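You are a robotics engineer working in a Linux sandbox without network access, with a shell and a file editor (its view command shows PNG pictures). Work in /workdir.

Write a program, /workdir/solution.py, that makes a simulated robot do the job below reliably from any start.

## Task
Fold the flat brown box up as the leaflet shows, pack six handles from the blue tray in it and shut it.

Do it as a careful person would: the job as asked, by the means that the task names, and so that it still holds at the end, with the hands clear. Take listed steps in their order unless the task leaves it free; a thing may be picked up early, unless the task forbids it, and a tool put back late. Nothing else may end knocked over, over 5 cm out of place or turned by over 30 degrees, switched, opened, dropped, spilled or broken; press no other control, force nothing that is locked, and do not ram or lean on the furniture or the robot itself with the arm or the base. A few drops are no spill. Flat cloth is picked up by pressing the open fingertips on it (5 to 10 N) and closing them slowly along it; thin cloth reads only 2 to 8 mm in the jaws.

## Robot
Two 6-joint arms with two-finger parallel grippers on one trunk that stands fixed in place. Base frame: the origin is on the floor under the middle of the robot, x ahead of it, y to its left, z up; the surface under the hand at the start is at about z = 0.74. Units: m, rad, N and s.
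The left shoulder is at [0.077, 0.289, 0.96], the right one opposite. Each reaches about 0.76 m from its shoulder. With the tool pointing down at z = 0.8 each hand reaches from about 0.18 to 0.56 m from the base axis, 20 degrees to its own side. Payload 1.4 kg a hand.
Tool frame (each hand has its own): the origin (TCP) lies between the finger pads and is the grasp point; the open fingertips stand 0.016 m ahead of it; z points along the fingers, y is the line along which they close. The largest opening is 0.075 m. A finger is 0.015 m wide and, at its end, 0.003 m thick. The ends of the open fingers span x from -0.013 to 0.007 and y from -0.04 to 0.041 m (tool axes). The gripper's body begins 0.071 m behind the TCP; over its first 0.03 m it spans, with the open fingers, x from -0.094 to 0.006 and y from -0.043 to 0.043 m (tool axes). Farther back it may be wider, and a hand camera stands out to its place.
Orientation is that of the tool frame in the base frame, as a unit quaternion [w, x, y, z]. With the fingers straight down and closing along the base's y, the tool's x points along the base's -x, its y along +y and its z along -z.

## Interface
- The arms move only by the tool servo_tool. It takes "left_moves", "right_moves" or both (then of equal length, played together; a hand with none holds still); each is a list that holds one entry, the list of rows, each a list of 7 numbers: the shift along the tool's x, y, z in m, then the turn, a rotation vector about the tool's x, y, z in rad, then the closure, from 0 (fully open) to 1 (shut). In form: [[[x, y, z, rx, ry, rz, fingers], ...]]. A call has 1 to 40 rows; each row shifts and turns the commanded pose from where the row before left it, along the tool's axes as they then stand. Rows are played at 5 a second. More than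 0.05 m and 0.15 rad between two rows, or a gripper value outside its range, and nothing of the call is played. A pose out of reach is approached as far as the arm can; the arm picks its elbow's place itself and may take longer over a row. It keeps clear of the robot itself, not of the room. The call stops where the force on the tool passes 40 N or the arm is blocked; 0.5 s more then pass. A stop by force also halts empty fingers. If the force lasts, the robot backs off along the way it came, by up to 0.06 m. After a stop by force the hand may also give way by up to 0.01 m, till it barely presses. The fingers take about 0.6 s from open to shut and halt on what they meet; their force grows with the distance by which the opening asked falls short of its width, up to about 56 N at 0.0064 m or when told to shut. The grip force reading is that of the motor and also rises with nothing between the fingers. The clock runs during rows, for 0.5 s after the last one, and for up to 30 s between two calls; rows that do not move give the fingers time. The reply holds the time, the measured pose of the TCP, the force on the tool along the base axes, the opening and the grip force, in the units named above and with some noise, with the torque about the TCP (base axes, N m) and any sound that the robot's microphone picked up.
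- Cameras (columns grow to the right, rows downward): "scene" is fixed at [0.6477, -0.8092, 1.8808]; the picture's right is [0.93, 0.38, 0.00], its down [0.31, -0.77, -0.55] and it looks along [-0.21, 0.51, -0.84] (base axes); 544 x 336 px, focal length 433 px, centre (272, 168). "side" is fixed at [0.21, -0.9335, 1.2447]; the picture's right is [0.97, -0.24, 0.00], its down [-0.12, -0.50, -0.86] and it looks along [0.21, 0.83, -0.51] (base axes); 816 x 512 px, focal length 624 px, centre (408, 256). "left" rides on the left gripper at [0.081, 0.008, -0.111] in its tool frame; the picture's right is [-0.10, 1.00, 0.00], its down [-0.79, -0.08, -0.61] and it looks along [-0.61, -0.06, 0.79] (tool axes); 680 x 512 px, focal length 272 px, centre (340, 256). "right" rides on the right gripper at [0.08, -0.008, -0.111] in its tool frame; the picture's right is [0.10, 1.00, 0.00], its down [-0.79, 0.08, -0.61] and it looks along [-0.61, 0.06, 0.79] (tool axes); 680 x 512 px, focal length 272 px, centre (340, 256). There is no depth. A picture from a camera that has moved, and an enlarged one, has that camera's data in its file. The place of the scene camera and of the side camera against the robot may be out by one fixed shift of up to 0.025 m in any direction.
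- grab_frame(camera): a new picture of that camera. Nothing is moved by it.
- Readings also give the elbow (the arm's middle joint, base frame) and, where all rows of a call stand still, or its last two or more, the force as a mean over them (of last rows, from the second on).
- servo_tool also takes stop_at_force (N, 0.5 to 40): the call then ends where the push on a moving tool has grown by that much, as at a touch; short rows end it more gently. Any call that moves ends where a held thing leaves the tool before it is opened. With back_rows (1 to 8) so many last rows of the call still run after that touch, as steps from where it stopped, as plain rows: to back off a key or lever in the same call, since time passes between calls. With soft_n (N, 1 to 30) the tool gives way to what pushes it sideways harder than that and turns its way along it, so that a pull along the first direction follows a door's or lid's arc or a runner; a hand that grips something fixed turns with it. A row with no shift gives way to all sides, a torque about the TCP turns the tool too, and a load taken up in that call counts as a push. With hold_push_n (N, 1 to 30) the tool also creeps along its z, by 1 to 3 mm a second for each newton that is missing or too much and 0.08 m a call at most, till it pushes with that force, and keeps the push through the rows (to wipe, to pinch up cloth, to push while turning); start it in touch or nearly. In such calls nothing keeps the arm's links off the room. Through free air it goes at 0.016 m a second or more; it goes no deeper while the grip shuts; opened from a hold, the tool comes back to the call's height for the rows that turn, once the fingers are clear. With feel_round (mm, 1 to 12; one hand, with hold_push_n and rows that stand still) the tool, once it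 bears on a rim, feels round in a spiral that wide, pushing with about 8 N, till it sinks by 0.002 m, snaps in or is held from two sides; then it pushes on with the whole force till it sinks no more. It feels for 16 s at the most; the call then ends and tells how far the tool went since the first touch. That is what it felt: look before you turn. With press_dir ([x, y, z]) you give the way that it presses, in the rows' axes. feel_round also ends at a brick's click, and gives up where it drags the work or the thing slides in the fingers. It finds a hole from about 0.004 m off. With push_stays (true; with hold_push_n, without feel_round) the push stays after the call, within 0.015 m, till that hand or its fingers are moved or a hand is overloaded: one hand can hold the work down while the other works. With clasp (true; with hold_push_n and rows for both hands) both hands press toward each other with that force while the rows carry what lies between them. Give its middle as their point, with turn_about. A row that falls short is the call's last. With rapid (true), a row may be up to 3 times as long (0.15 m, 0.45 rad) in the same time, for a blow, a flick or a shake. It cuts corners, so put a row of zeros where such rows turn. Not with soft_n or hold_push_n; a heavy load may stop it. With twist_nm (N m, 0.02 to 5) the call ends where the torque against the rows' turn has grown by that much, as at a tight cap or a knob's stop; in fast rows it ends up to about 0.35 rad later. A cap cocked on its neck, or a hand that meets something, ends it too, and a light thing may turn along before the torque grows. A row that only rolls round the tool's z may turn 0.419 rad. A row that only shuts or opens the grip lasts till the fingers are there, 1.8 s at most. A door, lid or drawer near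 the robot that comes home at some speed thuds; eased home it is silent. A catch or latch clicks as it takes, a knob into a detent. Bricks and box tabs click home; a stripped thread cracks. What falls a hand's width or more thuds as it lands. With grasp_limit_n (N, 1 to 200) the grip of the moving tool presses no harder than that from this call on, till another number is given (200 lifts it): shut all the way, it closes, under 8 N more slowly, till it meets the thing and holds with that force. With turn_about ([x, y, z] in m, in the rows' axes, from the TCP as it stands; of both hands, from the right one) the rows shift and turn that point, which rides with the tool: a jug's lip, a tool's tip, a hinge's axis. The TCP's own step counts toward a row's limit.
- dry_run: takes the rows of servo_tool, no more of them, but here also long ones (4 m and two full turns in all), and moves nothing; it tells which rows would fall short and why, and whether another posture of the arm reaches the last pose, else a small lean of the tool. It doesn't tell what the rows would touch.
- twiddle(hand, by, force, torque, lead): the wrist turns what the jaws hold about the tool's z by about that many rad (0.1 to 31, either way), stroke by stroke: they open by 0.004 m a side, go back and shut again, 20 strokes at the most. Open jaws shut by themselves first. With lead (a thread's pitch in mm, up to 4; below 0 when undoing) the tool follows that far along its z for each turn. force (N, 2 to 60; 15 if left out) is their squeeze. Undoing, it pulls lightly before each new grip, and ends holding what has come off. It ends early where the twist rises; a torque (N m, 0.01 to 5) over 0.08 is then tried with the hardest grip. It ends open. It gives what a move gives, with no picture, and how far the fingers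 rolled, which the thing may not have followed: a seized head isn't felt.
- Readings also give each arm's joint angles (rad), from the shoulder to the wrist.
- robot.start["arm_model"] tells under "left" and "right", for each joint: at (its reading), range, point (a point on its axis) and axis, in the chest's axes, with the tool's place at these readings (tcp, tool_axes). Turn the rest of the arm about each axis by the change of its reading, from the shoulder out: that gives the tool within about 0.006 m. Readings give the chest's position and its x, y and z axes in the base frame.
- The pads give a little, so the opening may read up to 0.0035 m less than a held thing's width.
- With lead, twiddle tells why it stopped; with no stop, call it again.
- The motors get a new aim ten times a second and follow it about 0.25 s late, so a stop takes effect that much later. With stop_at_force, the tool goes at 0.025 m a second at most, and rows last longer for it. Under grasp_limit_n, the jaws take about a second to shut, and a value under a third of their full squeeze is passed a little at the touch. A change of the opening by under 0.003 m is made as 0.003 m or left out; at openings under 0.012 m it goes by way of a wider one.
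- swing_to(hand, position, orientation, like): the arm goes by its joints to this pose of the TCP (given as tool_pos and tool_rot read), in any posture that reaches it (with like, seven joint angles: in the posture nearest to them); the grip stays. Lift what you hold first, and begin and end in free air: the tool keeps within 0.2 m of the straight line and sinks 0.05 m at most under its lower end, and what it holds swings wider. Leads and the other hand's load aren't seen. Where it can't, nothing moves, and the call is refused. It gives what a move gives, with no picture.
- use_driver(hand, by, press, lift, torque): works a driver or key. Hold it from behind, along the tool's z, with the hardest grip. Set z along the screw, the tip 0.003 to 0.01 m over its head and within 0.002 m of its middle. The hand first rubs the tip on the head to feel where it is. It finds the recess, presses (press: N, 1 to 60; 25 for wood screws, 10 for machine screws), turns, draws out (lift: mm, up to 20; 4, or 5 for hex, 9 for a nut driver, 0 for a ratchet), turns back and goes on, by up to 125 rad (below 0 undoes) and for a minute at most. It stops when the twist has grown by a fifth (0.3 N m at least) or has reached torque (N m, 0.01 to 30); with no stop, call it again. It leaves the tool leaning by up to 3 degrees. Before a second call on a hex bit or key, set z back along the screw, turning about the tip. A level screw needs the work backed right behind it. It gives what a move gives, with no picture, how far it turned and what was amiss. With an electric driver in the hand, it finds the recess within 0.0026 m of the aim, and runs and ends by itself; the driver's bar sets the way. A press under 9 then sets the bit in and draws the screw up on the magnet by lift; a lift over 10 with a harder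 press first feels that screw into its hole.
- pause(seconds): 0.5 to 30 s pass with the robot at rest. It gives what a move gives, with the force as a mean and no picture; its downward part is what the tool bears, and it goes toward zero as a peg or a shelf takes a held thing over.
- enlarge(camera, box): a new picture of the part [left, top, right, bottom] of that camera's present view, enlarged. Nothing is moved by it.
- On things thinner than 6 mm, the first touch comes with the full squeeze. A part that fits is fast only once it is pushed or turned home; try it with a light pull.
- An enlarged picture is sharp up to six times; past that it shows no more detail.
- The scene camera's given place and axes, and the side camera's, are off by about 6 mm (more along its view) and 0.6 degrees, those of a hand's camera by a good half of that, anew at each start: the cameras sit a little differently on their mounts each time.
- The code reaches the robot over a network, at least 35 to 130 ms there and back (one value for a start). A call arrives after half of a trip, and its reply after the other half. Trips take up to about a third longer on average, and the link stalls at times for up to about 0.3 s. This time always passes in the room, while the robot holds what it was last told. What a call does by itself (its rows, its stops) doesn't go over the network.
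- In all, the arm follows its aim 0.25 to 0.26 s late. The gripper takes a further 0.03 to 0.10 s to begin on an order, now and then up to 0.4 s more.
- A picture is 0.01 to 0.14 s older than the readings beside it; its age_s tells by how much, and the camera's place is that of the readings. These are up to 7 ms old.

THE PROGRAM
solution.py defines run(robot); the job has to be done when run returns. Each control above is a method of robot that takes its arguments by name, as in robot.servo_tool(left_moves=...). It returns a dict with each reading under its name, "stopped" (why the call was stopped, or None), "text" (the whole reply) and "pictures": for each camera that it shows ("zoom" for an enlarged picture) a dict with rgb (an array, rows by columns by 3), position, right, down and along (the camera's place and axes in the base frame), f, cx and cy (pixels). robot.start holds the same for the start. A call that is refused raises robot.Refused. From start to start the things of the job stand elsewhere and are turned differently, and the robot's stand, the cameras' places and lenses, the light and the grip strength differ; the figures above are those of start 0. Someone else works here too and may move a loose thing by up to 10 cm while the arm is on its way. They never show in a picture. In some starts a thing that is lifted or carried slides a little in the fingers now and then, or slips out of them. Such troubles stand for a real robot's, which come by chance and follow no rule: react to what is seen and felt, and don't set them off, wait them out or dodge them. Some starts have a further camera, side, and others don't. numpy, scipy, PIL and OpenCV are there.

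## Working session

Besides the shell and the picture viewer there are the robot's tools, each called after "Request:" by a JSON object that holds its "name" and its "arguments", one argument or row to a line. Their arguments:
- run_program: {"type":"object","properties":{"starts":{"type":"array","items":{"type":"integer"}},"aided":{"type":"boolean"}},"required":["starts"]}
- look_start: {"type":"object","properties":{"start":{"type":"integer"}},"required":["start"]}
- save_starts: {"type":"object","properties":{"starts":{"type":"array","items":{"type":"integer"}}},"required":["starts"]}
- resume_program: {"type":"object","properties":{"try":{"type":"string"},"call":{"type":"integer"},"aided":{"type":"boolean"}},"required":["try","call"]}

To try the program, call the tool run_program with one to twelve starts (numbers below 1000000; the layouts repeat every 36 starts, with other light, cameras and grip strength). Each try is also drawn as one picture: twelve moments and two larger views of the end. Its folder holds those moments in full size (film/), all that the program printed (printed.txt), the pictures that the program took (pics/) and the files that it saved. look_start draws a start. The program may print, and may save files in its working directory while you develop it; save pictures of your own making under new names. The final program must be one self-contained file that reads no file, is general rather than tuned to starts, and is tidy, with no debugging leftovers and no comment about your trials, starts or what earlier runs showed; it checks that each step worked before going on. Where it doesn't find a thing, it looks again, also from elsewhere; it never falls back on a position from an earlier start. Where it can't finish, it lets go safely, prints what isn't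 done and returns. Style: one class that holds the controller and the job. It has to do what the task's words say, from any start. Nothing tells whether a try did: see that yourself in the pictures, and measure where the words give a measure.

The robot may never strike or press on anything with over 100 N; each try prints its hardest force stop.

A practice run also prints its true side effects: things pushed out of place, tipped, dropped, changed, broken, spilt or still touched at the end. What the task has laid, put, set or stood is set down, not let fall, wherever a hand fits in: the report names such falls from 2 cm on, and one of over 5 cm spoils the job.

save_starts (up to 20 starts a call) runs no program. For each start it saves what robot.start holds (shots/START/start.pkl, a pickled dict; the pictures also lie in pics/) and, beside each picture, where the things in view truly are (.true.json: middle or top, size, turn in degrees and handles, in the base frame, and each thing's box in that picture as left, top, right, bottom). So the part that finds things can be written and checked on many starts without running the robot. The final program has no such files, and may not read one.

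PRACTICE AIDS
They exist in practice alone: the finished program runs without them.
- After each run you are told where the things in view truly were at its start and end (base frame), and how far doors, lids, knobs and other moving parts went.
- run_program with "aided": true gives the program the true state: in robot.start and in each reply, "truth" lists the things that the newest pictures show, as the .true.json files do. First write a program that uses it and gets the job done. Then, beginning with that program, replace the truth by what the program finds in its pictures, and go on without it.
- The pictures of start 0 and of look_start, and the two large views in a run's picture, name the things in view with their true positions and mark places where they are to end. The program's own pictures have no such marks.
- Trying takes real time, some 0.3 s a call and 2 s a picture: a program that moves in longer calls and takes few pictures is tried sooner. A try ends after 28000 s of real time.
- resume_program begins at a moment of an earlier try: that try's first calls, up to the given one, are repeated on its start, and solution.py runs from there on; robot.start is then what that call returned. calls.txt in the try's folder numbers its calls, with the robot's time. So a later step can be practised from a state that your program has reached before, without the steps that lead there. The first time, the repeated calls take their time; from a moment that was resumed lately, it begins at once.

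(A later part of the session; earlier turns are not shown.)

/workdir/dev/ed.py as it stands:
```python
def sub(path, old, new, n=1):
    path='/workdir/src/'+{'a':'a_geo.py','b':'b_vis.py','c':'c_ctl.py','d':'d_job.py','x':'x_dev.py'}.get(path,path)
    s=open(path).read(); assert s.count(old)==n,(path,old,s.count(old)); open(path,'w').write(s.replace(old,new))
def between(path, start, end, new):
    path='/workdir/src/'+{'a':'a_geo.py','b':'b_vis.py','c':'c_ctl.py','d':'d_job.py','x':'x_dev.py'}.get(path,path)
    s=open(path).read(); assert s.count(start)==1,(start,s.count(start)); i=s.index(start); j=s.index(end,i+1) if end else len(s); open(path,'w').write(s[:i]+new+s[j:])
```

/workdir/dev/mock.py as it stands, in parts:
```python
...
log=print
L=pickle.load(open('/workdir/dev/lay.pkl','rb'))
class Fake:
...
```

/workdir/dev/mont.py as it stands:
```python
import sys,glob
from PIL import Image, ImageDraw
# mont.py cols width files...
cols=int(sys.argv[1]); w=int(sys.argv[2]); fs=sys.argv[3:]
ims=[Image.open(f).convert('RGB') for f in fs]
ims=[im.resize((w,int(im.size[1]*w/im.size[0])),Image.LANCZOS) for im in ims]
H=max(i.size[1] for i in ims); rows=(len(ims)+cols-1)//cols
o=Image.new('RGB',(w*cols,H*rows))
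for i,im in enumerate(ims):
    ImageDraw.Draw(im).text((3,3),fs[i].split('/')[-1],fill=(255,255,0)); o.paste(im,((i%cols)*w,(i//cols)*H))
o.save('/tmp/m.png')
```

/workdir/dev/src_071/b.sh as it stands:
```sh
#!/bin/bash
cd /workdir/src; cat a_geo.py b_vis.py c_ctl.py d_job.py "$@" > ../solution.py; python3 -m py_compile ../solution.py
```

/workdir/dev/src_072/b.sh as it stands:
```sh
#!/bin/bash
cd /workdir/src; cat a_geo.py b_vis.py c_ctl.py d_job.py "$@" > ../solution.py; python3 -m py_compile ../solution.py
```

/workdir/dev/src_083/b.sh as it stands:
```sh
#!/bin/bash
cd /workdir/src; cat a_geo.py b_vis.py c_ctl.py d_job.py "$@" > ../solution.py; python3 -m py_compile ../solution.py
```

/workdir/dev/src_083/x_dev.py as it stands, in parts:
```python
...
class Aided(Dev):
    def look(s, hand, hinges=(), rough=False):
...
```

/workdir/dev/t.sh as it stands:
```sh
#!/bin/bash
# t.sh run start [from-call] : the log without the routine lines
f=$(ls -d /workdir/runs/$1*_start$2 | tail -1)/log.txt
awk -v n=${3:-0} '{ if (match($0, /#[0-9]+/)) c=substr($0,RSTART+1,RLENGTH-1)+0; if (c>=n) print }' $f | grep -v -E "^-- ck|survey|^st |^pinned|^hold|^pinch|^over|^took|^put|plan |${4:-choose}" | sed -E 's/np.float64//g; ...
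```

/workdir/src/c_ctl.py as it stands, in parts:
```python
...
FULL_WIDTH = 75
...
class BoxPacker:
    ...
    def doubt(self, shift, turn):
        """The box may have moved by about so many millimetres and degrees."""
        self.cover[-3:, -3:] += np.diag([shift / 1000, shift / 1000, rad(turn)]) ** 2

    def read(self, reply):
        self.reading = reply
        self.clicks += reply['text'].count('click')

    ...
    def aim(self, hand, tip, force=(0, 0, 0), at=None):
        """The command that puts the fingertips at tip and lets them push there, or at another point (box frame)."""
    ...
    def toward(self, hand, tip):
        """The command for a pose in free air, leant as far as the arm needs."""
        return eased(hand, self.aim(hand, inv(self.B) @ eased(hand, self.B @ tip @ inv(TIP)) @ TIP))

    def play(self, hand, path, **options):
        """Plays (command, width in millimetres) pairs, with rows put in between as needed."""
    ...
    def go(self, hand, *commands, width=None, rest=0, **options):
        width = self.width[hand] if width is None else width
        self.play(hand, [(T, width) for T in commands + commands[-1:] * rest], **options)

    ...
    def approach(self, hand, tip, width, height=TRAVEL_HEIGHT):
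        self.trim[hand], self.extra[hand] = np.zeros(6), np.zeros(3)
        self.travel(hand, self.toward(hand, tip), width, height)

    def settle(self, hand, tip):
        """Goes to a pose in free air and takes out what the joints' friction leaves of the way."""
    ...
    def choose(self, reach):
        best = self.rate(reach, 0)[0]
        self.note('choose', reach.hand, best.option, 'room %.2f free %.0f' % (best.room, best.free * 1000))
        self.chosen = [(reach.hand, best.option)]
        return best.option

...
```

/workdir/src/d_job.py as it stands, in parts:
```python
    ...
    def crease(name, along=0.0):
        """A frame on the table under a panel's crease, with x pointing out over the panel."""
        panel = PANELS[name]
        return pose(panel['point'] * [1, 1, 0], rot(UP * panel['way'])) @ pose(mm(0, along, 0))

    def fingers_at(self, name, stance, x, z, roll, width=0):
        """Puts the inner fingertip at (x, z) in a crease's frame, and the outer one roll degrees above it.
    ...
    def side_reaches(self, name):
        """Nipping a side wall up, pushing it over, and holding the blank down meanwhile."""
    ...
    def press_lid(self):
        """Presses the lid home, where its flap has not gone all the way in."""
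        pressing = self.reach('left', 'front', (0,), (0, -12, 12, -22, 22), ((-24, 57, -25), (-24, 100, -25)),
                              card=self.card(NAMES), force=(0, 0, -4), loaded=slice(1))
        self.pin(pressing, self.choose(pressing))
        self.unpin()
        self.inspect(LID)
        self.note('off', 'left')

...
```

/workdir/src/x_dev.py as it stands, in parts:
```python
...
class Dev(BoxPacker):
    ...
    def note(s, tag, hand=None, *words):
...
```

```bash
cd /workdir; python3 - <<'E'
import sys
sys.path.insert(0,'/workdir/dev')
from ed import *
sub('d', "((-24, 57, -25), (-24, 100, -25))", "((-24, 59, -25), (-24, 100, -25))")
sub('d', "force=(0, 0, -4), loaded=slice(1))", "force=(0, 0, -1), loaded=slice(1))")
E
grep -B8 -A12 "NOTE 650" runs/096_start6/log.txt | cut -c1-170; W=150 bash dev/t.sh 096 6 0 | grep -B3 -A3 lost;  W=150 bash dev/t.sh 096 3 0 | grep -B4 -A3 "has moved"; for s in 2 3 14 4 6 1 10 19 0 8 9 12; do echo "$s: $(grep -E '^off' runs/096_start$s/log.txt | awk '{print ($4 ~ /^\[/) ? "-" : substr($4,1,1) substr($5,1,1) (($6 ~ /^[a-z]/ && $6!="box") ? substr($6,1,1) : "")}' | tr '\n' ' ')"; done
```

```text
   inside  [ 34. -43.   2.] [38. -3.  0.] [42. 33.  0.]
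   plan  [ 0.586  0.083  0.757 -0.012] (-37, -40) (0.4125000000000001, 'left', (np.float64(-0.011799387799149394), 0, 35), 35)
took    l #627 [86 244 12|72 267 12] F 1 -0 1 gap 26.2 g 22 
put     l #633 [-34 -54 14|-34 -28 14] F -1 0 1 gap 26.2 g 22 
-- ck 635 real 2713
   inside  [-37. -42.   2.] [ 34. -43.   2.] [37. -3.  0.] [42. 32.  0.]
   plan  [0.675 0.16  0.757 0.063] (-37, 36) (np.float64(-0.126308610196332), 'left', (np.float64(0.0632006122008506), -12, 43), 31)
took    l #649 [119 344 14|108 367 14] F -1 1 -0 gap 25.4 g 25 
   NOTE 650 stopped in row 3 (left hand): the held thing left the tool; the commanded pose is now the measured one
   seen #652 l sh 0.83 good 172 moved 1 1 -0 err 2 5 -1.1 nbe 94(85) |
-- ck 654 real 2833
   inside  [-36. -41.   3.] [ 32. -43.   2.] [41. -3.  0.] [41. 33. -1.]
   plan  [ 0.652  0.158  0.757 -0.037] (-37, 36) (np.float64(0.10642371050480604), 'left', (np.float64(-0.036799387799149395), -12, 35), 35)
took    l #670 [103 339 11|96 363 11] F 6 1 1 gap 25.4 g 25 
   seen #673 l sh 0.81 good 164 moved 1 0 -0 err 2 4 -1.1 nbe 93(85) |
put     l #677 [-32 22 15|-32 47 15] F 0 0 1 gap 25.4 g 25 
-- ck 679 real 2918
   inside  [-37. -41.   2.] [-26.  35.   1.] [ 35. -43.  -1.] [38. -3.  1.] [42. 33.  0.]
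   plan  [ 0.68   0.086  0.757 -0.162] (-37, -2) (np.float64(-0.9298144600052272), 'left', (np.float64(-0.1617993877991494), -12, 43), 31)
took    l #693 [151 282 13|144 306 13] F -2 0 1 gap 25.0 g 25 
   seen #696 l sh 0.86 good 200 moved 1 0 0 err 2 4 -1.1 nbe 93(85) |
   seen #3 r sh 0.96 good 126 moved 46 10 19 err 1 4 0.3 |
   seen #12 l sh 0.41 good 59 moved -1 3 0 err -1 6 0.7 |
   lost  the box is not seen as expected
   seen #20 l sh 0.95 good 130 moved 4 13 1 err 4 16 1.2 |
   seen #34 r sh 0.95 good 90 moved -4 -10 -0 err -1 6 0.5 |
off     r #40 nipped box 474 -174 19 t0 ns=14
--
   seen #431 l sh 0.84 good 227 moved 5 2 0 err 2 3 -0.3 | back 43 lid 18 flap 2
off     l #431 box 413 -109 -26 t0 back=42 lid=19
   seen #435 l sh 0.75 good 146 moved 2 20 20 err -1 4 -0.8 |
   lost  the box has moved
   seen #444 l sh 0.81 good 220 moved 2 1 -1 err 3 5 -0.7 | back 42 lid 20 fw 2
   arrange  [419. -85.  -7.] [ 410. -110.  -26.]
off     r #468 carried [ 410. -110.  -26.] box 410 -113 -25 t0 
   arrange  [ 371. -213.  -20.] [ 400. -170.  -26.]
off     r #334 carried [ 398. -172.  -26.] box 398 -169 -26 t0 fs=90
   seen #376 l sh 0.84 good 224 moved 5 3 0 err 1 -3 -0.6 | back 40 lid 19 flap 3
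off     l #376 box 403 -165 -25 t0 back=39 lid=20
   lost  the box has moved
   seen #389 l sh 0.86 good 235 moved 1 3 0 err 1 -3 -0.4 | back 34 lid 17 fw 2
   arrange  [ 403. -156.  -10.] [ 380. -160.  -26.]
off     r #412 carried [ 379. -160.  -26.] box 379 -156 -26 t0 back=34 lid=18
2: n[ ns c[ n[ fs c[ ffe fbe c[ nbe nfe c[ - c[ - c[ - fw fw nw f[ - - f[ - 
3: n[ ns c[ n[ fs ffe fbe nbe nfe c[ - c[ - c[ - c[ fw fw 
14: n[ ns c[ n[ n[ fs c[ ffe c[ ffe fbe c[ nbe nfe - c[ - - fw fw nw f[ - 
4: n[ ns c[ n[ n[ n[ n[ fs ffe fbe nbe nfe - c[ - - fw fw nw f[ - - f[ c[ - 
6: n[ ns c[ n[ n[ n[ fs c[ ffe fbe c[ nbe nfe - c[ - c[ - c[ fw fw nw f[ - 
1: n[ ns c[ n[ fs ffe fbe nbe nfe - c[ - - fw fw nw f[ - 
10: n[ ns c[ n[ n[ n[ fs ffe ffe fbe nbe nfe - c[ - c[ - fw fw nw nw f[ - 
19: n[ ns c[ n[ fs ffe ffe fbe nbe nfe - c[ - - fw fw nw f[ - 
0: n[ ns n[ c[ n[ n[ fs ffe fbe nbe nfe - c[ - c[ - fw fw nw f[ - 
8: n[ ns c[ n[ n[ fs ffe fbe nbe nfe c[ - c[ - c[ - fw fw nw f[ - 
9: n[ ns c[ n[ fs ffe fbe nbe nfe - c[ - - fw fw nw nw f[ - 
12: n[ ns c[ n[ n[ n[ fs ffe fbe nbe nfe - c[ - - fw fw nw f[ - 
```

```bash
cd /workdir; for r in runs/096_start* runs/093_start*; do echo "$r: $(grep -E -B3 '^off .*nipped' $r/log.txt | grep -E 'choose right|nipped' | sed -E 's/.*choose right (\(.*\)) room.*/\1/; s/.*box ([0-9]+ -[0-9]+ -?[0-9]+) t[0-9]+ ?(.*)/ \1 \2;/' | tr -d '\n')"; done | cut -c6-230
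```

```text
096_start0: (0, 1, 0) 384 -231 1 ns=14;(0, 1, 0) 387 -231 2 ;(0, 1, 0) 371 -203 5 fs=8;(0, 1, 0) 370 -203 5 fs=18;
096_start1: (0, 1, -10) 518 -174 -9 ns=13;(0, 1, 0) 395 -191 4 fs=12;
096_start10: (0, 1, 0) 405 -232 -9 ns=15;(0, 1, 0) 363 -240 4 ;(0, 1, 0) 363 -240 4 fs=6;(0, 1, 0) 362 -241 4 fs=16;
096_start12: (0, 1, 0) 393 -96 4 ns=14;(0, 1, 0) 390 -192 4 fs=9;(0, 1, 0) 387 -193 4 ;(0, 1, 0) 386 -193 4 fs=19;
096_start14: (25, 1, -10) 506 -102 -3 ns=15;(0, 1, 0) 422 -187 5 fs=8;(0, 1, 0) 421 -187 5 fs=18;
096_start19: (0, 1, 0) 409 -237 22 ns=14;(0, 1, 0) 392 -190 4 fs=10;
096_start2: (0, 1, 0) 497 -175 -12 ns=14;(0, 1, 0) 391 -193 4 fs=14;
096_start3: (0, 1, 0) 417 -295 0 ns=15;(0, 1, 0) 394 -258 4 fs=14;
096_start4: (0, 1, 0) 367 -62 -18 ns=14;(0, 1, 0) 388 -190 5 ;(0, 1, 0) 387 -190 5 ;(0, 1, 0) 388 -190 5 ;(0, 1, 0) 385 -191 5 fs=14;
096_start6: (0, 1, 0) 474 -174 19 ns=14;(0, 1, 0) 390 -194 4 fs=3;(0, 1, 0) 388 -195 4 fs=9;(0, 1, 0) 387 -195 4 fs=16;
096_start8: (0, 1, 0) 440 -203 -14 ns=14;(0, 1, 0) 387 -200 4 fs=8;(0, 1, 0) 386 -200 4 fs=14;
096_start9: (0, 1, 0) 410 -143 -23 ns=14;(0, 1, 0) 392 -186 4 fs=15;
093_start11: (0, 1, 0) 355 -103 3 ns=15;(0, 1, 0) 390 -189 4 fs=5;(0, 1, 0) 387 -189 4 fs=11;(0, 1, 0) 386 -189 4 fs=18;
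093_start14: (25, 1, -10) 506 -101 -3 ns=14;(0, 1, 0) 421 -187 5 fs=8;(0, 1, 0) 422 -187 5 fs=17;
093_start15: (0, 1, 0) 402 -123 8 ns=14;(0, 1, 0) 391 -192 5 ;(0, 1, 0) 389 -193 5 fs=12;(0, 1, 0) 387 -193 5 fs=17;
093_start16: (0, 1, 0) 447 -229 -13 ns=14;(0, 1, 0) 389 -190 4 fs=12;
093_start17: (0, 1, 0) 473 -205 3 ns=14;(0, 1, 0) 393 -189 4 fs=10;(0, 1, 0) 392 -189 4 fs=19;
093_start18: (0, 1, 0) 376 -239 3 ns=15;(0, 1, 0) 378 -185 2 fs=11;(0, 1, 0) 377 -185 2 ;
093_start2: (0, 1, 0) 498 -175 -13 ns=14;(0, 1, 0) 390 -204 4 fs=13;
093_start3: (0, 1, 0) 417 -295 0 ns=16;(0, 1, 0) 392 -259 4 fs=14;
093_start4: (0, 1, 0) 367 -62 -18 ns=14;(0, 1, 0) 388 -189 5 ;(0, 1, 0) 388 -189 5 ;(0, 1, 0) 385 -189 5 fs=12;(0, 1, 0) 384 -189 5 fs=20;
093_start5: (0, 1, 0) 429 -170 0 ns=14;(0, 1, 0) 393 -189 4 fs=10;(0, 1, 0) 391 -190 4 fs=13;(0, 1, 0) 390 -190 4 fs=20;
093_start6: (0, 1, 0) 474 -174 19 ns=14;(0, 1, 0) 393 -195 3 fs=3;(0, 1, 0) 392 -195 3 fs=14;
093_start7: (0, 1, 0) 404 -168 13 ns=14;(0, 1, 0) 389 -190 5 fs=10;(0, 1, 0) 389 -190 5 fs=19;
```

```bash
cd /workdir; grep -E "^-- ck|nipped|carried" runs/096_start4/log.txt | head -12 | cut -c1-120; grep -E "^-- ck|nipped|carried" runs/096_start10/log.txt | head -10 | cut -c1-120; grep -E "^-- ck|nipped|carried" runs/096_start12/log.txt | head -10 | cut -c1-120; sed -n 1,94p src/a_geo.py | grep -n -i -E "STIFF|MOST|LEAST|TIP|WRIST"; ls runs/096_start4/pics | head -5
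```

```text
-- ck 9 real 42
-- ck 14 real 56
-- ck 24 real 74
off     r #33 nipped [-7 -1 51|-80 -1 66] F -1 -1 1 gap 75.0 g 0 box 367 -62 -18 t0 ns=14
-- ck 33 real 95
-- ck 59 real 169
off     r #82 carried [ 385. -192.    4.] [-69 0 74|-99 0 74] F -0 0 -1 gap 30.1 g 0 box 389 -190 5 t0 
off     r #90 nipped [15 2 48|88 2 63] F 1 0 -0 gap 74.6 g 0 box 388 -190 5 t0 
-- ck 90 real 289
off     r #99 nipped [15 0 47|88 0 62] F 2 0 -0 gap 74.9 g 0 box 387 -190 5 t0 
-- ck 99 real 344
off     r #108 nipped [12 0 47|85 1 62] F 1 0 -1 gap 75.0 g 0 box 388 -190 5 t0 
-- ck 9 real 23
-- ck 14 real 38
-- ck 24 real 57
off     r #33 nipped [-13 1 51|-86 0 66] F 1 -0 -0 gap 74.7 g 0 box 405 -232 -9 t0 ns=15
-- ck 33 real 78
-- ck 57 real 141
off     r #80 carried [ 359. -243.    4.] [-78 0 73|-108 0 74] F -0 -0 0 gap 30.0 g 0 box 364 -240 4 t0 
off     r #88 nipped [14 -1 48|87 -1 64] F 1 -1 -0 gap 75.0 g 0 box 363 -240 4 t0 
-- ck 88 real 240
off     r #97 nipped [13 1 48|86 1 64] F 1 -0 0 gap 74.5 g 0 box 363 -240 4 t0 fs=6
-- ck 9 real 28
-- ck 14 real 43
-- ck 24 real 63
off     r #32 nipped [-8 1 51|-81 1 65] F -2 -1 2 gap 74.8 g 0 box 393 -96 4 t0 ns=14
-- ck 32 real 84
-- ck 58 real 162
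off     r #79 carried [ 387. -195.    4.] [-72 -1 75|-102 -1 76] F 1 2 -1 gap 30.3 g 0 box 392 -192 4 t0 
off     r #88 nipped [14 0 47|87 1 62] F 2 0 0 gap 75.1 g 0 box 390 -192 4 t0 fs=9
-- ck 88 real 287
off     r #96 nipped [16 -1 51|90 -2 66] F 2 -0 -1 gap 75.1 g 0 box 387 -193 4 t0 
89:WRIST_RANGE = A([1.536, 1.536, 2.059])
90:LEAST_SLACK = 0.016  # nearer to full stretch, the readings no longer tell where the hand is
91:STIFFNESS = A([80, 80, 80, 10, 10, 10.0])
92:MOST_GIVE = (0.1, 0.26)  # a command that lies much farther from the tool (m, rad) counts as a blocked arm
93:TIP = pose([0, 0, 0.016])
000_left.json
000_left.png
000_right.json
000_right.png
000_scene.json
```

```bash
cd /workdir; cat > src/e16.py <<'E'
class X(Dev):
    def nip_side(self, name, reach):
        def press(width, roll, force=19.5):
            tip, at, _ = self.fingers_at(name, stance, -20, 2.8, roll, width)
            return self.aim('right', tip, self.crease(name)[:3, :3] @ [-force / 14, 0, -force], at + (tip[:3, 3] - at) * 0.8 * (roll < 0))
        stance, hover = self.choose(reach), lambda z: self.fingers_at(name, stance, -20, z, -2.2, FULL_WIDTH)[0]
        self.approach('right', hover(40), FULL_WIDTH)
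        self.look('right')
        self.settle('right', hover(12)); self.note('hover', 'right')
        self.go('right', *[self.aim('right', hover(z)) for z in (9, 6, 3, 0, -3, -5)], *[press(FULL_WIDTH, -2.2, force) for force in (7, 13, 19.5)], rest=1)
        self.note('st', 'right', name)
        self.go('right', press(68, -2.2), width=60, rest=1, grasp_limit_n=17)
        self.note('st', 'right', name)
        for roll in (5, 12, 19, 25, 29):
            self.play('right', [(press(68 - roll / 8, roll), 60)]); self.note('st', 'right', roll)
        self.play('right', [(press(70, roll, force), 70) for roll, force in ((26, 17), (14, 12), (6, 6))])
        aslant = self.fingers_at(name, stance, -75, 50, 12, FULL_WIDTH)[0]
        self.go('right', *[self.toward('right', tip) for tip in (hover(20), hover(40), aslant)], width=FULL_WIDTH, rest=1)
        self.doubt(3, 1.5)
        self.look('right', [name])
        self.note('off', 'right', 'nipped')
@guard
def run(robot):
    d = X(robot); d.shots = ('st',); d.size = 0.2; d.cam = 'side' if 'side' in robot.start.get('pictures', {'side': 0}) else 'scene'
    d.nip_side('far side', d.side_reaches('far side')[0])
E
bash src/b.sh x_dev.py e16.py; echo "/workdir/runs/096_start4/ck_90.pkl" > dev/resume.txt; ls runs/096_start4/pics | head -8; ls runs/096_start10/pics | head -8
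```

```text
000_left.json
000_left.png
000_right.json
000_right.png
000_scene.json
000_scene.png
000_side.json
000_side.png
000_left.json
000_left.png
000_right.json
000_right.png
000_scene.json
000_scene.png
000_side.json
000_side.png
```

```bash
cd /workdir; sed -i "s/d.cam = 'side' if.*/d.cam = 'side'/" src/e16.py; bash src/b.sh x_dev.py e16.py
```

```text
(no output)
```

Request:
{"name": "resume_program", "arguments": {
  "try": "096_start4",
  "call": 90,
  "aided": true
}}

```text
start 4: the program ran to its end; ended at 204 s after 22 calls; force stops 0; side effects: none; picture: runs/101_start4/film.png
truly, at the start (base frame, m): flat brown box middle [0.368, -0.062, 0.741], turned 162.0 degrees; handle middle [0.391, 0.211, 0.757], turned -92.0 degrees; flat brown box inside top [0.367, -0.064, 0.743], turned 162.0 degrees; handle middle [0.56, 0.222, 0.757], turned -88.0 degrees; handle middle [0.475, 0.216, 0.757], turned -81.0 degrees; handle middle [0.471, 0.288, 0.757], turned -89.0 degrees; handle middle [0.386, 0.283, 0.757], turned -82.0 degrees; handle middle [0.556, 0.293, 0.757], turned -78.0 degrees; flat brown box right side middle [0.263, -0.028, 0.741], turned to 0.0 degrees (shut 90.0, open 0.0); flat brown box right back ear middle [0.232, -0.123, 0.741], turned to 0.0 degrees (shut 90.0, open 0.0); flat brown box right front ear middle [0.294, 0.069, 0.741], turned to -0.0 degrees (shut 90.0, open 0.0); blue tray middle [0.473, 0.252, 0.746], turned -86.0 degrees; flat brown box back wall middle [0.337, -0.158, 0.741], turned to -0.0 degrees (shut 90.0, open 0.0); flat brown box front wall middle [0.399, 0.034, 0.741], turned to -0.0 degrees (shut 90.0, open 0.0); flat brown box wall top middle [0.407, 0.06, 0.741], turned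 to -0.0 degrees (shut 90.0, open 0.0); flat brown box inner wall middle [0.416, 0.086, 0.741], turned to 0.0 degrees (shut 90.0, open 0.0)
truly, at the end (base frame, m): flat brown box middle [0.387, -0.19, 0.742], turned -175.0 degrees; handle middle [0.391, 0.211, 0.757], turned -92.0 degrees; flat brown box inside top [0.387, -0.192, 0.743], turned -175.0 degrees; handle middle [0.56, 0.222, 0.757], turned -88.0 degrees; handle middle [0.475, 0.216, 0.757], turned -81.0 degrees; handle middle [0.471, 0.288, 0.757], turned -89.0 degrees; handle middle [0.386, 0.283, 0.757], turned -82.0 degrees; handle middle [0.556, 0.293, 0.757], turned -78.0 degrees; flat brown box left side middle [0.497, -0.181, 0.746], turned to 9.7 degrees (shut 90.0, open 0.0); flat brown box front wall middle [0.378, -0.09, 0.742], turned to -0.0 degrees (shut 90.0, open 0.0); flat brown box back wall middle [0.395, -0.291, 0.742], turned to 0.0 degrees (shut 90.0, open 0.0); flat brown box left front ear middle [0.488, -0.079, 0.746], turned to 0.1 degrees (shut 90.0, open 0.0); flat brown box left back ear middle [0.505, -0.281, 0.746], turned to 0.4 degrees (shut 90.0, open 0.0); flat brown box right side middle [0.297, -0.198, 0.765], turned to 81.5 degrees (shut 90.0, open 0.0); flat brown box wall top middle [0.376, -0.062, 0.741], turned to 0.0 degrees (shut 90.0, open 0.0); flat brown box inner wall middle [0.374, -0.036, 0.741], turned to -0.0 degrees (shut 90.0, open 0.0)
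truly, parts that move: flat brown box right side turns from 90 (shut) to 0 (open) degrees: 0 at the start, 0 to 139.8 on the way, 81.5 at the end; flat brown box right back ear turns from 90 (shut) to 0 (open) degrees: 0 at the start, -11 to 0.2 on the way, -0.4 at the end; flat brown box right front ear turns from 90 (shut) to 0 (open) degrees: -0 at the start, -5.9 to -0 on the way, -0.4 at the end; flat brown box back wall turns from 90 (shut) to 0 (open) degrees: -0 at the start, -0 to 0.3 on the way, 0 at the end; flat brown box front wall turns from 90 (shut) to 0 (open) degrees: -0 at the start, -0 to 0.1 on the way, -0 at the end; flat brown box wall top turns from 90 (shut) to 0 (open) degrees: -0 at the start, -0 to -0 on the way, 0 at the end; flat brown box inner wall turns from 90 (shut) to 0 (open) degrees: 0 at the start, 0 to 0 on the way, -0 at the end; flat brown box right lid wing turns from 90 (shut) to 0 (open) degrees: 0 at the start, 0 to 0 on the way, 0 at the end
```

```bash
cd /workdir; cut -c1-150 runs/101_start4/log.txt; python3 dev/mont.py 4 400 $(ls runs/101_start4/pics/*zoom*.png | head -8)
```

```text
   choose right (0, 1, 0) room 0.38 free 47
hover   r #94 [67 0 11|141 0 9] F 0 1 -0 gap 74.6 g 0 
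st      r #97 far side [64 -0 -3|138 -0 -6] F 3 0 18 gap 74.3 g 0 box 388 -190 5 t0 ns=82
st      r #99 far side [65 -1 -3|132 -1 -6] F 5 1 18 gap 67.1 g 16 box 388 -190 5 t0 
st      r #101 5 [64 0 -3|131 0 2] F 3 -0 19 gap 66.6 g 15 box 388 -190 5 t0 fs=11
st      r #103 12 [67 1 -3|127 1 10] F 0 0 17 gap 61.4 g 9 box 388 -190 5 t0 fs=21
st      r #105 19 [67 0 -2|124 1 17] F 4 2 12 gap 60.5 g 5 box 388 -190 5 t0 fs=30
st      r #107 25 [67 1 -2|120 1 23] F 4 2 10 gap 59.0 g 0 box 388 -190 5 t0 fs=10
st      r #109 29 [66 1 -1|118 1 26] F 5 -0 9 gap 59.0 g 0 box 388 -190 5 t0 
off     r #112 nipped [15 -1 47|88 -1 63] F 1 0 -1 gap 74.8 g 0 box 387 -190 5 t0 
```

View /tmp/m.png

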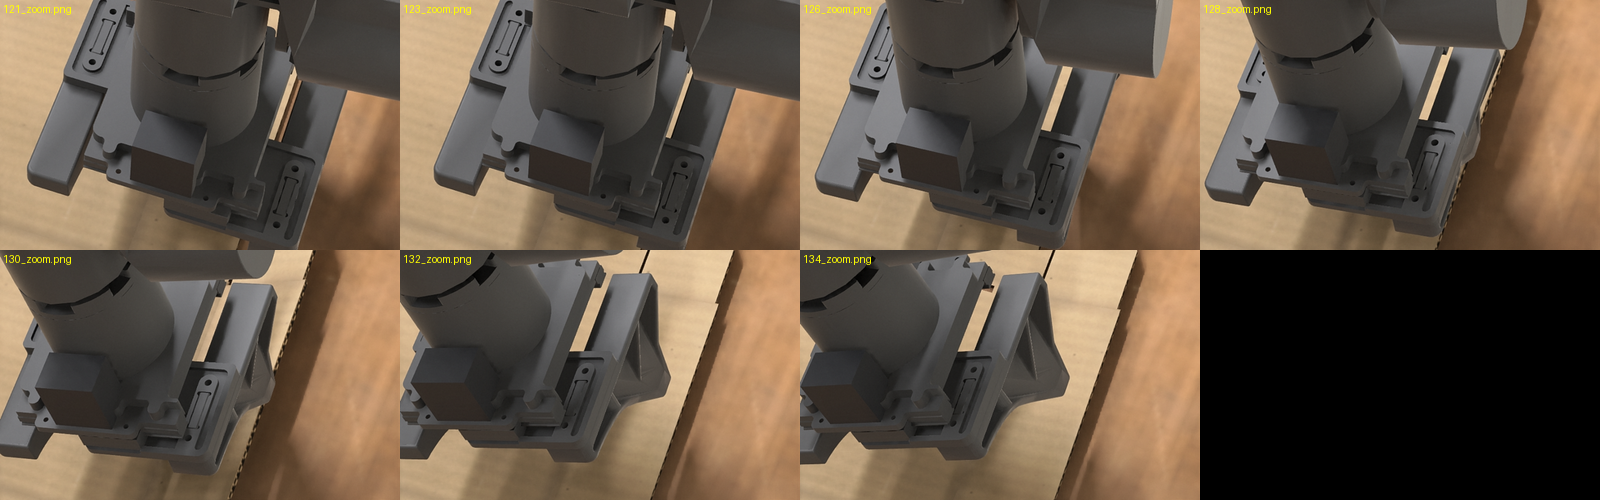

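```bash
cd /workdir; python3 - <<'E'
s=open('src/e16.py').read()
s=s.replace("""        for roll in (5, 12, 19, 25, 29):
            self.play('right', [(press(68 - roll / 8, roll), 60)]); self.note('st', 'right', roll)
""","""        self.play('right', [(press(68 - roll / 5, roll), 60 - roll / 3.5) for roll in (5, 12, 19, 25, 29)]); self.note('st', 'right')
""")
s=s.replace("d.cam = 'side'","d.cam = 'scene'")
open('src/e16.py','w').write(s)
E
bash src/b.sh x_dev.py e16.py; echo "/workdir/runs/096_start4/ck_90.pkl /workdir/runs/096_start10/ck_88.pkl" > dev/resume.txt
```

```text
(no output)
```

Request:
{"name": "resume_program", "arguments": {
  "try": "096_start4",
  "call": 90,
  "aided": true
}}

```text
start 4: the program ran to its end; ended at 200 s after 14 calls; force stops 0; side effects: none; picture: runs/102_start4/film.png
truly, at the start (base frame, m): flat brown box middle [0.368, -0.062, 0.741], turned 162.0 degrees; handle middle [0.391, 0.211, 0.757], turned -92.0 degrees; flat brown box inside top [0.367, -0.064, 0.743], turned 162.0 degrees; handle middle [0.56, 0.222, 0.757], turned -88.0 degrees; handle middle [0.475, 0.216, 0.757], turned -81.0 degrees; handle middle [0.471, 0.288, 0.757], turned -89.0 degrees; handle middle [0.386, 0.283, 0.757], turned -82.0 degrees; handle middle [0.556, 0.293, 0.757], turned -78.0 degrees; flat brown box right side middle [0.263, -0.028, 0.741], turned to 0.0 degrees (shut 90.0, open 0.0); flat brown box right back ear middle [0.232, -0.123, 0.741], turned to 0.0 degrees (shut 90.0, open 0.0); flat brown box right front ear middle [0.294, 0.069, 0.741], turned to -0.0 degrees (shut 90.0, open 0.0); blue tray middle [0.473, 0.252, 0.746], turned -86.0 degrees; flat brown box back wall middle [0.337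, -0.158, 0.741], turned to -0.0 degrees (shut 90.0, open 0.0); flat brown box front wall middle [0.399, 0.034, 0.741], turned to -0.0 degrees (shut 90.0, open 0.0); flat brown box wall top middle [0.407, 0.06, 0.741], turned to -0.0 degrees (shut 90.0, open 0.0); flat brown box inner wall middle [0.416, 0.086, 0.741], turned to 0.0 degrees (shut 90.0, open 0.0)
truly, at the end (base frame, m): flat brown box middle [0.388, -0.19, 0.741], turned -175.0 degrees; handle middle [0.391, 0.211, 0.757], turned -92.0 degrees; flat brown box inside top [0.388, -0.192, 0.743], turned -175.0 degrees; handle middle [0.56, 0.222, 0.757], turned -88.0 degrees; handle middle [0.475, 0.216, 0.757], turned -81.0 degrees; handle middle [0.471, 0.288, 0.757], turned -89.0 degrees; handle middle [0.386, 0.283, 0.757], turned -82.0 degrees; handle middle [0.556, 0.293, 0.757], turned -78.0 degrees; flat brown box left side middle [0.498, -0.181, 0.742], turned to 0.1 degrees (shut 90.0, open 0.0); flat brown box front wall middle [0.38, -0.09, 0.742], turned to 0.0 degrees (shut 90.0, open 0.0); flat brown box back wall middle [0.397, -0.291, 0.741], turned to 0.0 degrees (shut 90.0, open 0.0); flat brown box left front ear middle [0.49, -0.079, 0.742], turned to 0.1 degrees (shut 90.0, open 0.0); flat brown box left back ear middle [0.507, -0.281, 0.742], turned to 0.4 degrees (shut 90.0, open 0.0); flat brown box right side middle [0.298, -0.198, 0.765], turned to 81.5 degrees (shut 90.0, open 0.0); flat brown box wall top middle [0.377, -0.063, 0.742], turned to 0.0 degrees (shut 90.0, open 0.0); flat brown box inner wall middle [0.375, -0.036, 0.742], turned to -0.0 degrees (shut 90.0, open 0.0)
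truly, parts that move: flat brown box right side turns from 90 (shut) to 0 (open) degrees: 0 at the start, 0 to 81.6 on the way, 81.5 at the end; flat brown box right back ear turns from 90 (shut) to 0 (open) degrees: 0 at the start, 0 to 0 on the way, 0 at the end; flat brown box right front ear turns from 90 (shut) to 0 (open) degrees: -0 at the start, -0 to -0 on the way, -0 at the end; flat brown box back wall turns from 90 (shut) to 0 (open) degrees: -0 at the start, -0 to 0.1 on the way, 0 at the end; flat brown box front wall turns from 90 (shut) to 0 (open) degrees: -0 at the start, -0 to -0 on the way, 0 at the end; flat brown box wall top turns from 90 (shut) to 0 (open) degrees: -0 at the start, -0 to -0 on the way, 0 at the end; flat brown box inner wall turns from 90 (shut) to 0 (open) degrees: 0 at the start, 0 to 0 on the way, -0 at the end; flat brown box left side turns from 90 (shut) to 0 (open) degrees: 0.1 at the start, 0.1 to 0.4 on the way, 0.1 at the end
```

Request:
{"name": "resume_program", "arguments": {
  "try": "096_start10",
  "call": 88,
  "aided": true
}}

```text
start 10: the program ran to its end; ended at 190 s after 14 calls; force stops 0; side effects: none; picture: runs/103_start10/film.png
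truly, at the start (base frame, m): flat brown box middle [0.405, -0.232, 0.741], turned 171.0 degrees; handle middle [0.522, 0.062, 0.757], turned 88.0 degrees; flat brown box inside top [0.405, -0.234, 0.743], turned 171.0 degrees; handle middle [0.606, 0.052, 0.757], turned 77.0 degrees; handle middle [0.429, 0.0, 0.757], turned 91.0 degrees; handle middle [0.437, 0.072, 0.757], turned 81.0 degrees; handle middle [0.598, -0.019, 0.757], turned 87.0 degrees; handle middle [0.513, -0.01, 0.757], turned 80.0 degrees; flat brown box right front ear middle [0.311, -0.115, 0.741], turned to -0.0 degrees (shut 90.0, open 0.0); flat brown box right side middle [0.296, -0.216, 0.741], turned to 0.0 degrees (shut 90.0, open 0.0); flat brown box inner wall middle [0.428, -0.079, 0.741], turned to 0.0 degrees (shut 90.0, open 0.0); blue tray middle [0.517, 0.026, 0.746], turned 83.0 degrees; flat brown box front wall middle [0.42, -0.133, 0.741], turned to -0.0 degrees (shut 90.0, open 0.0); flat brown box wall top middle [0.424, -0.106, 0.741], turned to -0.0 degrees (shut 90.0, open 0.0); flat brown box right back ear middle [0.281, -0.315, 0.741], turned to 0.0 degrees (shut 90.0, open 0.0); flat brown box back wall middle [0.39, -0.332, 0.741], turned to -0.0 degrees (shut 90.0, open 0.0)
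truly, at the end (base frame, m): flat brown box middle [0.363, -0.24, 0.741], turned -176.0 degrees; handle middle [0.522, 0.062, 0.757], turned 88.0 degrees; flat brown box inside top [0.363, -0.242, 0.743], turned -176.0 degrees; handle middle [0.606, 0.052, 0.757], turned 77.0 degrees; handle middle [0.429, 0.0, 0.757], turned 91.0 degrees; handle middle [0.437, 0.072, 0.757], turned 81.0 degrees; handle middle [0.598, -0.019, 0.757], turned 87.0 degrees; handle middle [0.513, -0.01, 0.757], turned 80.0 degrees; flat brown box left side middle [0.473, -0.232, 0.744], turned to 5.6 degrees (shut 90.0, open 0.0); flat brown box front wall middle [0.356, -0.14, 0.742], turned to 0.2 degrees (shut 90.0, open 0.0); flat brown box back wall middle [0.371, -0.341, 0.742], turned to 0.1 degrees (shut 90.0, open 0.0); flat brown box left front ear middle [0.466, -0.13, 0.744], turned to 0.5 degrees (shut 90.0, open 0.0); flat brown box left back ear middle [0.481, -0.332, 0.744], turned to 0.1 degrees (shut 90.0, open 0.0); flat brown box right side middle [0.273, -0.247, 0.765], turned to 81.3 degrees (shut 90.0, open 0.0); flat brown box wall top middle [0.354, -0.112, 0.742], turned to 0.0 degrees (shut 90.0, open 0.0); flat brown box inner wall middle [0.352, -0.086, 0.742], turned to -0.0 degrees (shut 90.0, open 0.0)
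truly, parts that move: flat brown box right front ear turns from 90 (shut) to 0 (open) degrees: -0 at the start, -10.7 to -0 on the way, -0.5 at the end; flat brown box right side turns from 90 (shut) to 0 (open) degrees: 0 at the start, 0 to 139.7 on the way, 81.3 at the end; flat brown box inner wall turns from 90 (shut) to 0 (open) degrees: 0 at the start, 0 to 0 on the way, -0 at the end; flat brown box front wall turns from 90 (shut) to 0 (open) degrees: -0 at the start, -0 to 0.6 on the way, 0.2 at the end; flat brown box wall top turns from 90 (shut) to 0 (open) degrees: -0 at the start, -0 to -0 on the way, 0 at the end; flat brown box right back ear turns from 90 (shut) to 0 (open) degrees: 0 at the start, -10.7 to 0.1 on the way, -0.5 at the end; flat brown box back wall turns from 90 (shut) to 0 (open) degrees: -0 at the start, -0.7 to 0.1 on the way, 0.1 at the end; flat brown box left front ear turns from 90 (shut) to 0 (open) degrees: -0 at the start, -0 to 0.6 on the way, 0.5 at the end
```

```bash
cd /workdir; cut -c1-150 runs/102_start4/log.txt runs/103_start10/log.txt
```

```text
   choose right (0, 1, 0) room 0.38 free 47
hover   r #94 [67 0 12|142 0 9] F 1 1 -1 gap 74.6 g 0 
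st      r #97 far side [65 -0 -2|139 -0 -6] F 4 1 18 gap 74.3 g 0 box 388 -190 5 t0 ns=82
st      r #99 far side [64 -1 -2|131 -1 -5] F 1 -1 19 gap 67.0 g 15 box 388 -190 5 t0 
st      r #101 [63 1 -1|110 1 22] F 2 -1 10 gap 52.6 g 0 box 389 -190 5 t0 
off     r #104 nipped [14 -0 48|87 -0 63] F 2 0 0 gap 75.0 g 0 box 388 -190 5 t0 
   choose right (0, 1, 0) room 0.49 free 47
hover   r #92 [67 -0 11|142 -1 9] F -1 1 1 gap 75.0 g 0 
st      r #95 far side [65 -2 -0|140 -2 -4] F 2 1 19 gap 74.7 g 0 box 363 -240 4 t0 ns=81
st      r #97 far side [65 -3 -0|132 -3 -3] F 3 0 20 gap 66.7 g 15 box 363 -240 4 t0 
st      r #99 [65 -1 0|110 -1 24] F 1 -1 12 gap 50.9 g 0 box 364 -240 4 t0 fs=6
off     r #102 nipped [14 0 46|87 1 61] F 0 -0 -0 gap 74.9 g 0 box 363 -240 4 t0 
```

```bash
cd /workdir; ls src dev | head -80; cat src/b.sh; cat src/e16.py; cat dev/resume.txt; grep -n "def " src/d_job.py
```

```text
dev:
b.sh
body.pkl
cal.py
col.py
ds.py
e1.py
e2.py
e3.py
e4.py
e5.py
e6.py
e7.py
e8.py
e9.py
ed.py
es.py
ev.py
evh.py
ex.py
f1.py
f2.py
f3.py
f4.py
feas.py
feas2.py
feas3.py
hv.py
l.sh
last.sh
lay.pkl
lay.py
layouts.json
lib.py
logs.sh
maps.py
mock.py
mont.py
off.py
prim.py
reach.py
reach2.py
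resume.txt
rig.py
src_064
src_071
src_072
src_083
src_old
st_5_ajar.pkl
st_5_closing.pkl
st_5_ears.pkl
st_5_front.pkl
st_5_leftcal.pkl
st_5_lid45.pkl
st_5_lidfree.pkl
st_5_lidup.pkl
st_5_pinned.pkl
st_5_pressed.pkl
st_5_sides.pkl
st_5_slid.pkl
st_5_under.pkl
st_5_walled.pkl
st_5_wings.pkl
sv.py
t.sh
t_body.py
t_lag.py
t_prior.py
t_x.py
t_y.py
t_z.py
top.py
tru.py
trueB.pkl
util.py
v1.py
v2.py
v3.py
v4.py
#!/bin/bash
cd /workdir/src; cat a_geo.py b_vis.py c_ctl.py d_job.py "$@" > ../solution.py; python3 -m py_compile ../solution.py
class X(Dev):
    def nip_side(self, name, reach):
        def press(width, roll, force=19.5):
            tip, at, _ = self.fingers_at(name, stance, -20, 2.8, roll, width)
            return self.aim('right', tip, self.crease(name)[:3, :3] @ [-force / 14, 0, -force], at + (tip[:3, 3] - at) * 0.8 * (roll < 0))
        stance, hover = self.choose(reach), lambda z: self.fingers_at(name, stance, -20, z, -2.2, FULL_WIDTH)[0]
        self.approach('right', hover(40), FULL_WIDTH)
        self.look('right')
        self.settle('right', hover(12)); self.note('hover', 'right')
        self.go('right', *[self.aim('right', hover(z)) for z in (9, 6, 3, 0, -3, -5)], *[press(FULL_WIDTH, -2.2, force) for force in (7, 13, 19.5)], rest=1)
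        self.note('st', 'right', name)
        self.go('right', press(68, -2.2), width=60, rest=1, grasp_limit_n=17)
        self.note('st', 'right', name)
        self.play('right', [(press(68 - roll / 5, roll), 60 - roll / 3.5) for roll in (5, 12, 19, 25, 29)]); self.note('st', 'right')
        self.play('right', [(press(70, roll, force), 70) for roll, force in ((26, 17), (14, 12), (6, 6))])
        aslant = self.fingers_at(name, stance, -75, 50, 12, FULL_WIDTH)[0]
        self.go('right', *[self.toward('right', tip) for tip in (hover(20), hover(40), aslant)], width=FULL_WIDTH, rest=1)
        self.doubt(3, 1.5)
        self.look('right', [name])
        self.note('off', 'right', 'nipped')
@guard
def run(robot):
    d = X(robot); d.shots = ('st',); d.size = 0.2; d.cam = 'scene'
    d.nip_side('far side', d.side_reaches('far side')[0])
/workdir/runs/096_start4/ck_90.pkl /workdir/runs/096_start10/ck_88.pkl
5:    def crease(name, along=0.0):
10:    def fingers_at(self, name, stance, x, z, roll, width=0):
21:    def reach(self, hand, name, spots, leans, keys, **more):
28:    def press_on(self, hand, tip, force):
39:    def pin_reach(self, spots, force, sweep=({},), leans=((0, 12), (0, 23), (0, 33), (-15, 20), (-15, 32), (-10, 40), (-25, 25))):
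40:        def tip(option):
51:    def rim_reach(self, keys=(), force=14):
56:    def pin(self, reach, option):
67:    def unpin(self):
72:    def standing_sides(self):
75:    def hold_reach(self, hand, walls, spots, leans, places=(), force=(0, 0, 0), sweep=()):
76:        def tip(option):
86:    def hold(self, reach, option):
100:    def let_go(self, hand, height=55):
107:    def carry(self, place):
138:    def side_reaches(self, name):
147:    def nip_side(self, name, reach):
149:        def press(width, roll, force=19.5):
169:    def fold_side(self, name):
213:    def pinch(self, name, grasp, angle, **angles):
219:    def twist_reach(self, name, leads, ends, **angles):
221:        def poses(option):
234:    def twist(self, name, twisting, pinning, **held):
265:    def ear_reaches(self, name):
269:    def fold_ear(self, name):
273:    def base_pin(self):
276:    def wing_reaches(self, name):
279:    def fold_wing(self, name):
288:    def fold_flap(self):
295:    def front_reaches(self, keys, curls, **more):
301:    def raise_reaches(self):
304:    def push_front(self, stance, front, rim, inner, short, roll, force):
310:    def raise_front(self):
332:    def roll_reaches(self):
337:    def roll_front(self):
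371:    def lock_front(self, stance):
403:    def centred(self, tip):
410:    def push_lid(self, stance, back, lid, short, roll, force, slant=0):
415:    def lid_reaches(self):
419:    def raise_lid(self):
445:    def open_lid(self):
466:    def astride(self, stance, lid):
471:    def lower_lid(self, stance, lid, ahead, down):
476:    def yielded(self, stance, lid):
481:    def lid_angle(self):
484:    def on_flap(self, stance, lid, flap, length, off=0, shift=0):
489:    def on_rim(self, side, x, z, roll=-48):
492:    def under_lid(self):
498:    def shut_reaches(self):
503:    def shut_lid(self):
538:    def tuck_flap(self, stance, side):
572:    def press_lid(self):
583:    def over_handle(self, centre, heading, pitch):
588:    def pick_reach(self, hand, handle):
594:    def put_reach(self, hand, slot, pitches):
598:    def in_box(self, handle):
601:    def plan_handle(self, handle, slot):
613:    def set_down(self, hand, tip):
618:    def pack_handle(self, handle, slot):
658:    def count_handles(self):
660:        def misplaced(handle, slot):
673:    def search_handles(self):
685:    def pack_next(self):
694:    def repeat(self, failure, tries, done, hinges, step, *arguments):
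710:    def clear(self):
719:    def begin(self):
725:    def fold(self):
739:    def crease_flap(self):
742:    def pack(self):
745:    def shut(self):
749:    def work(self):
```

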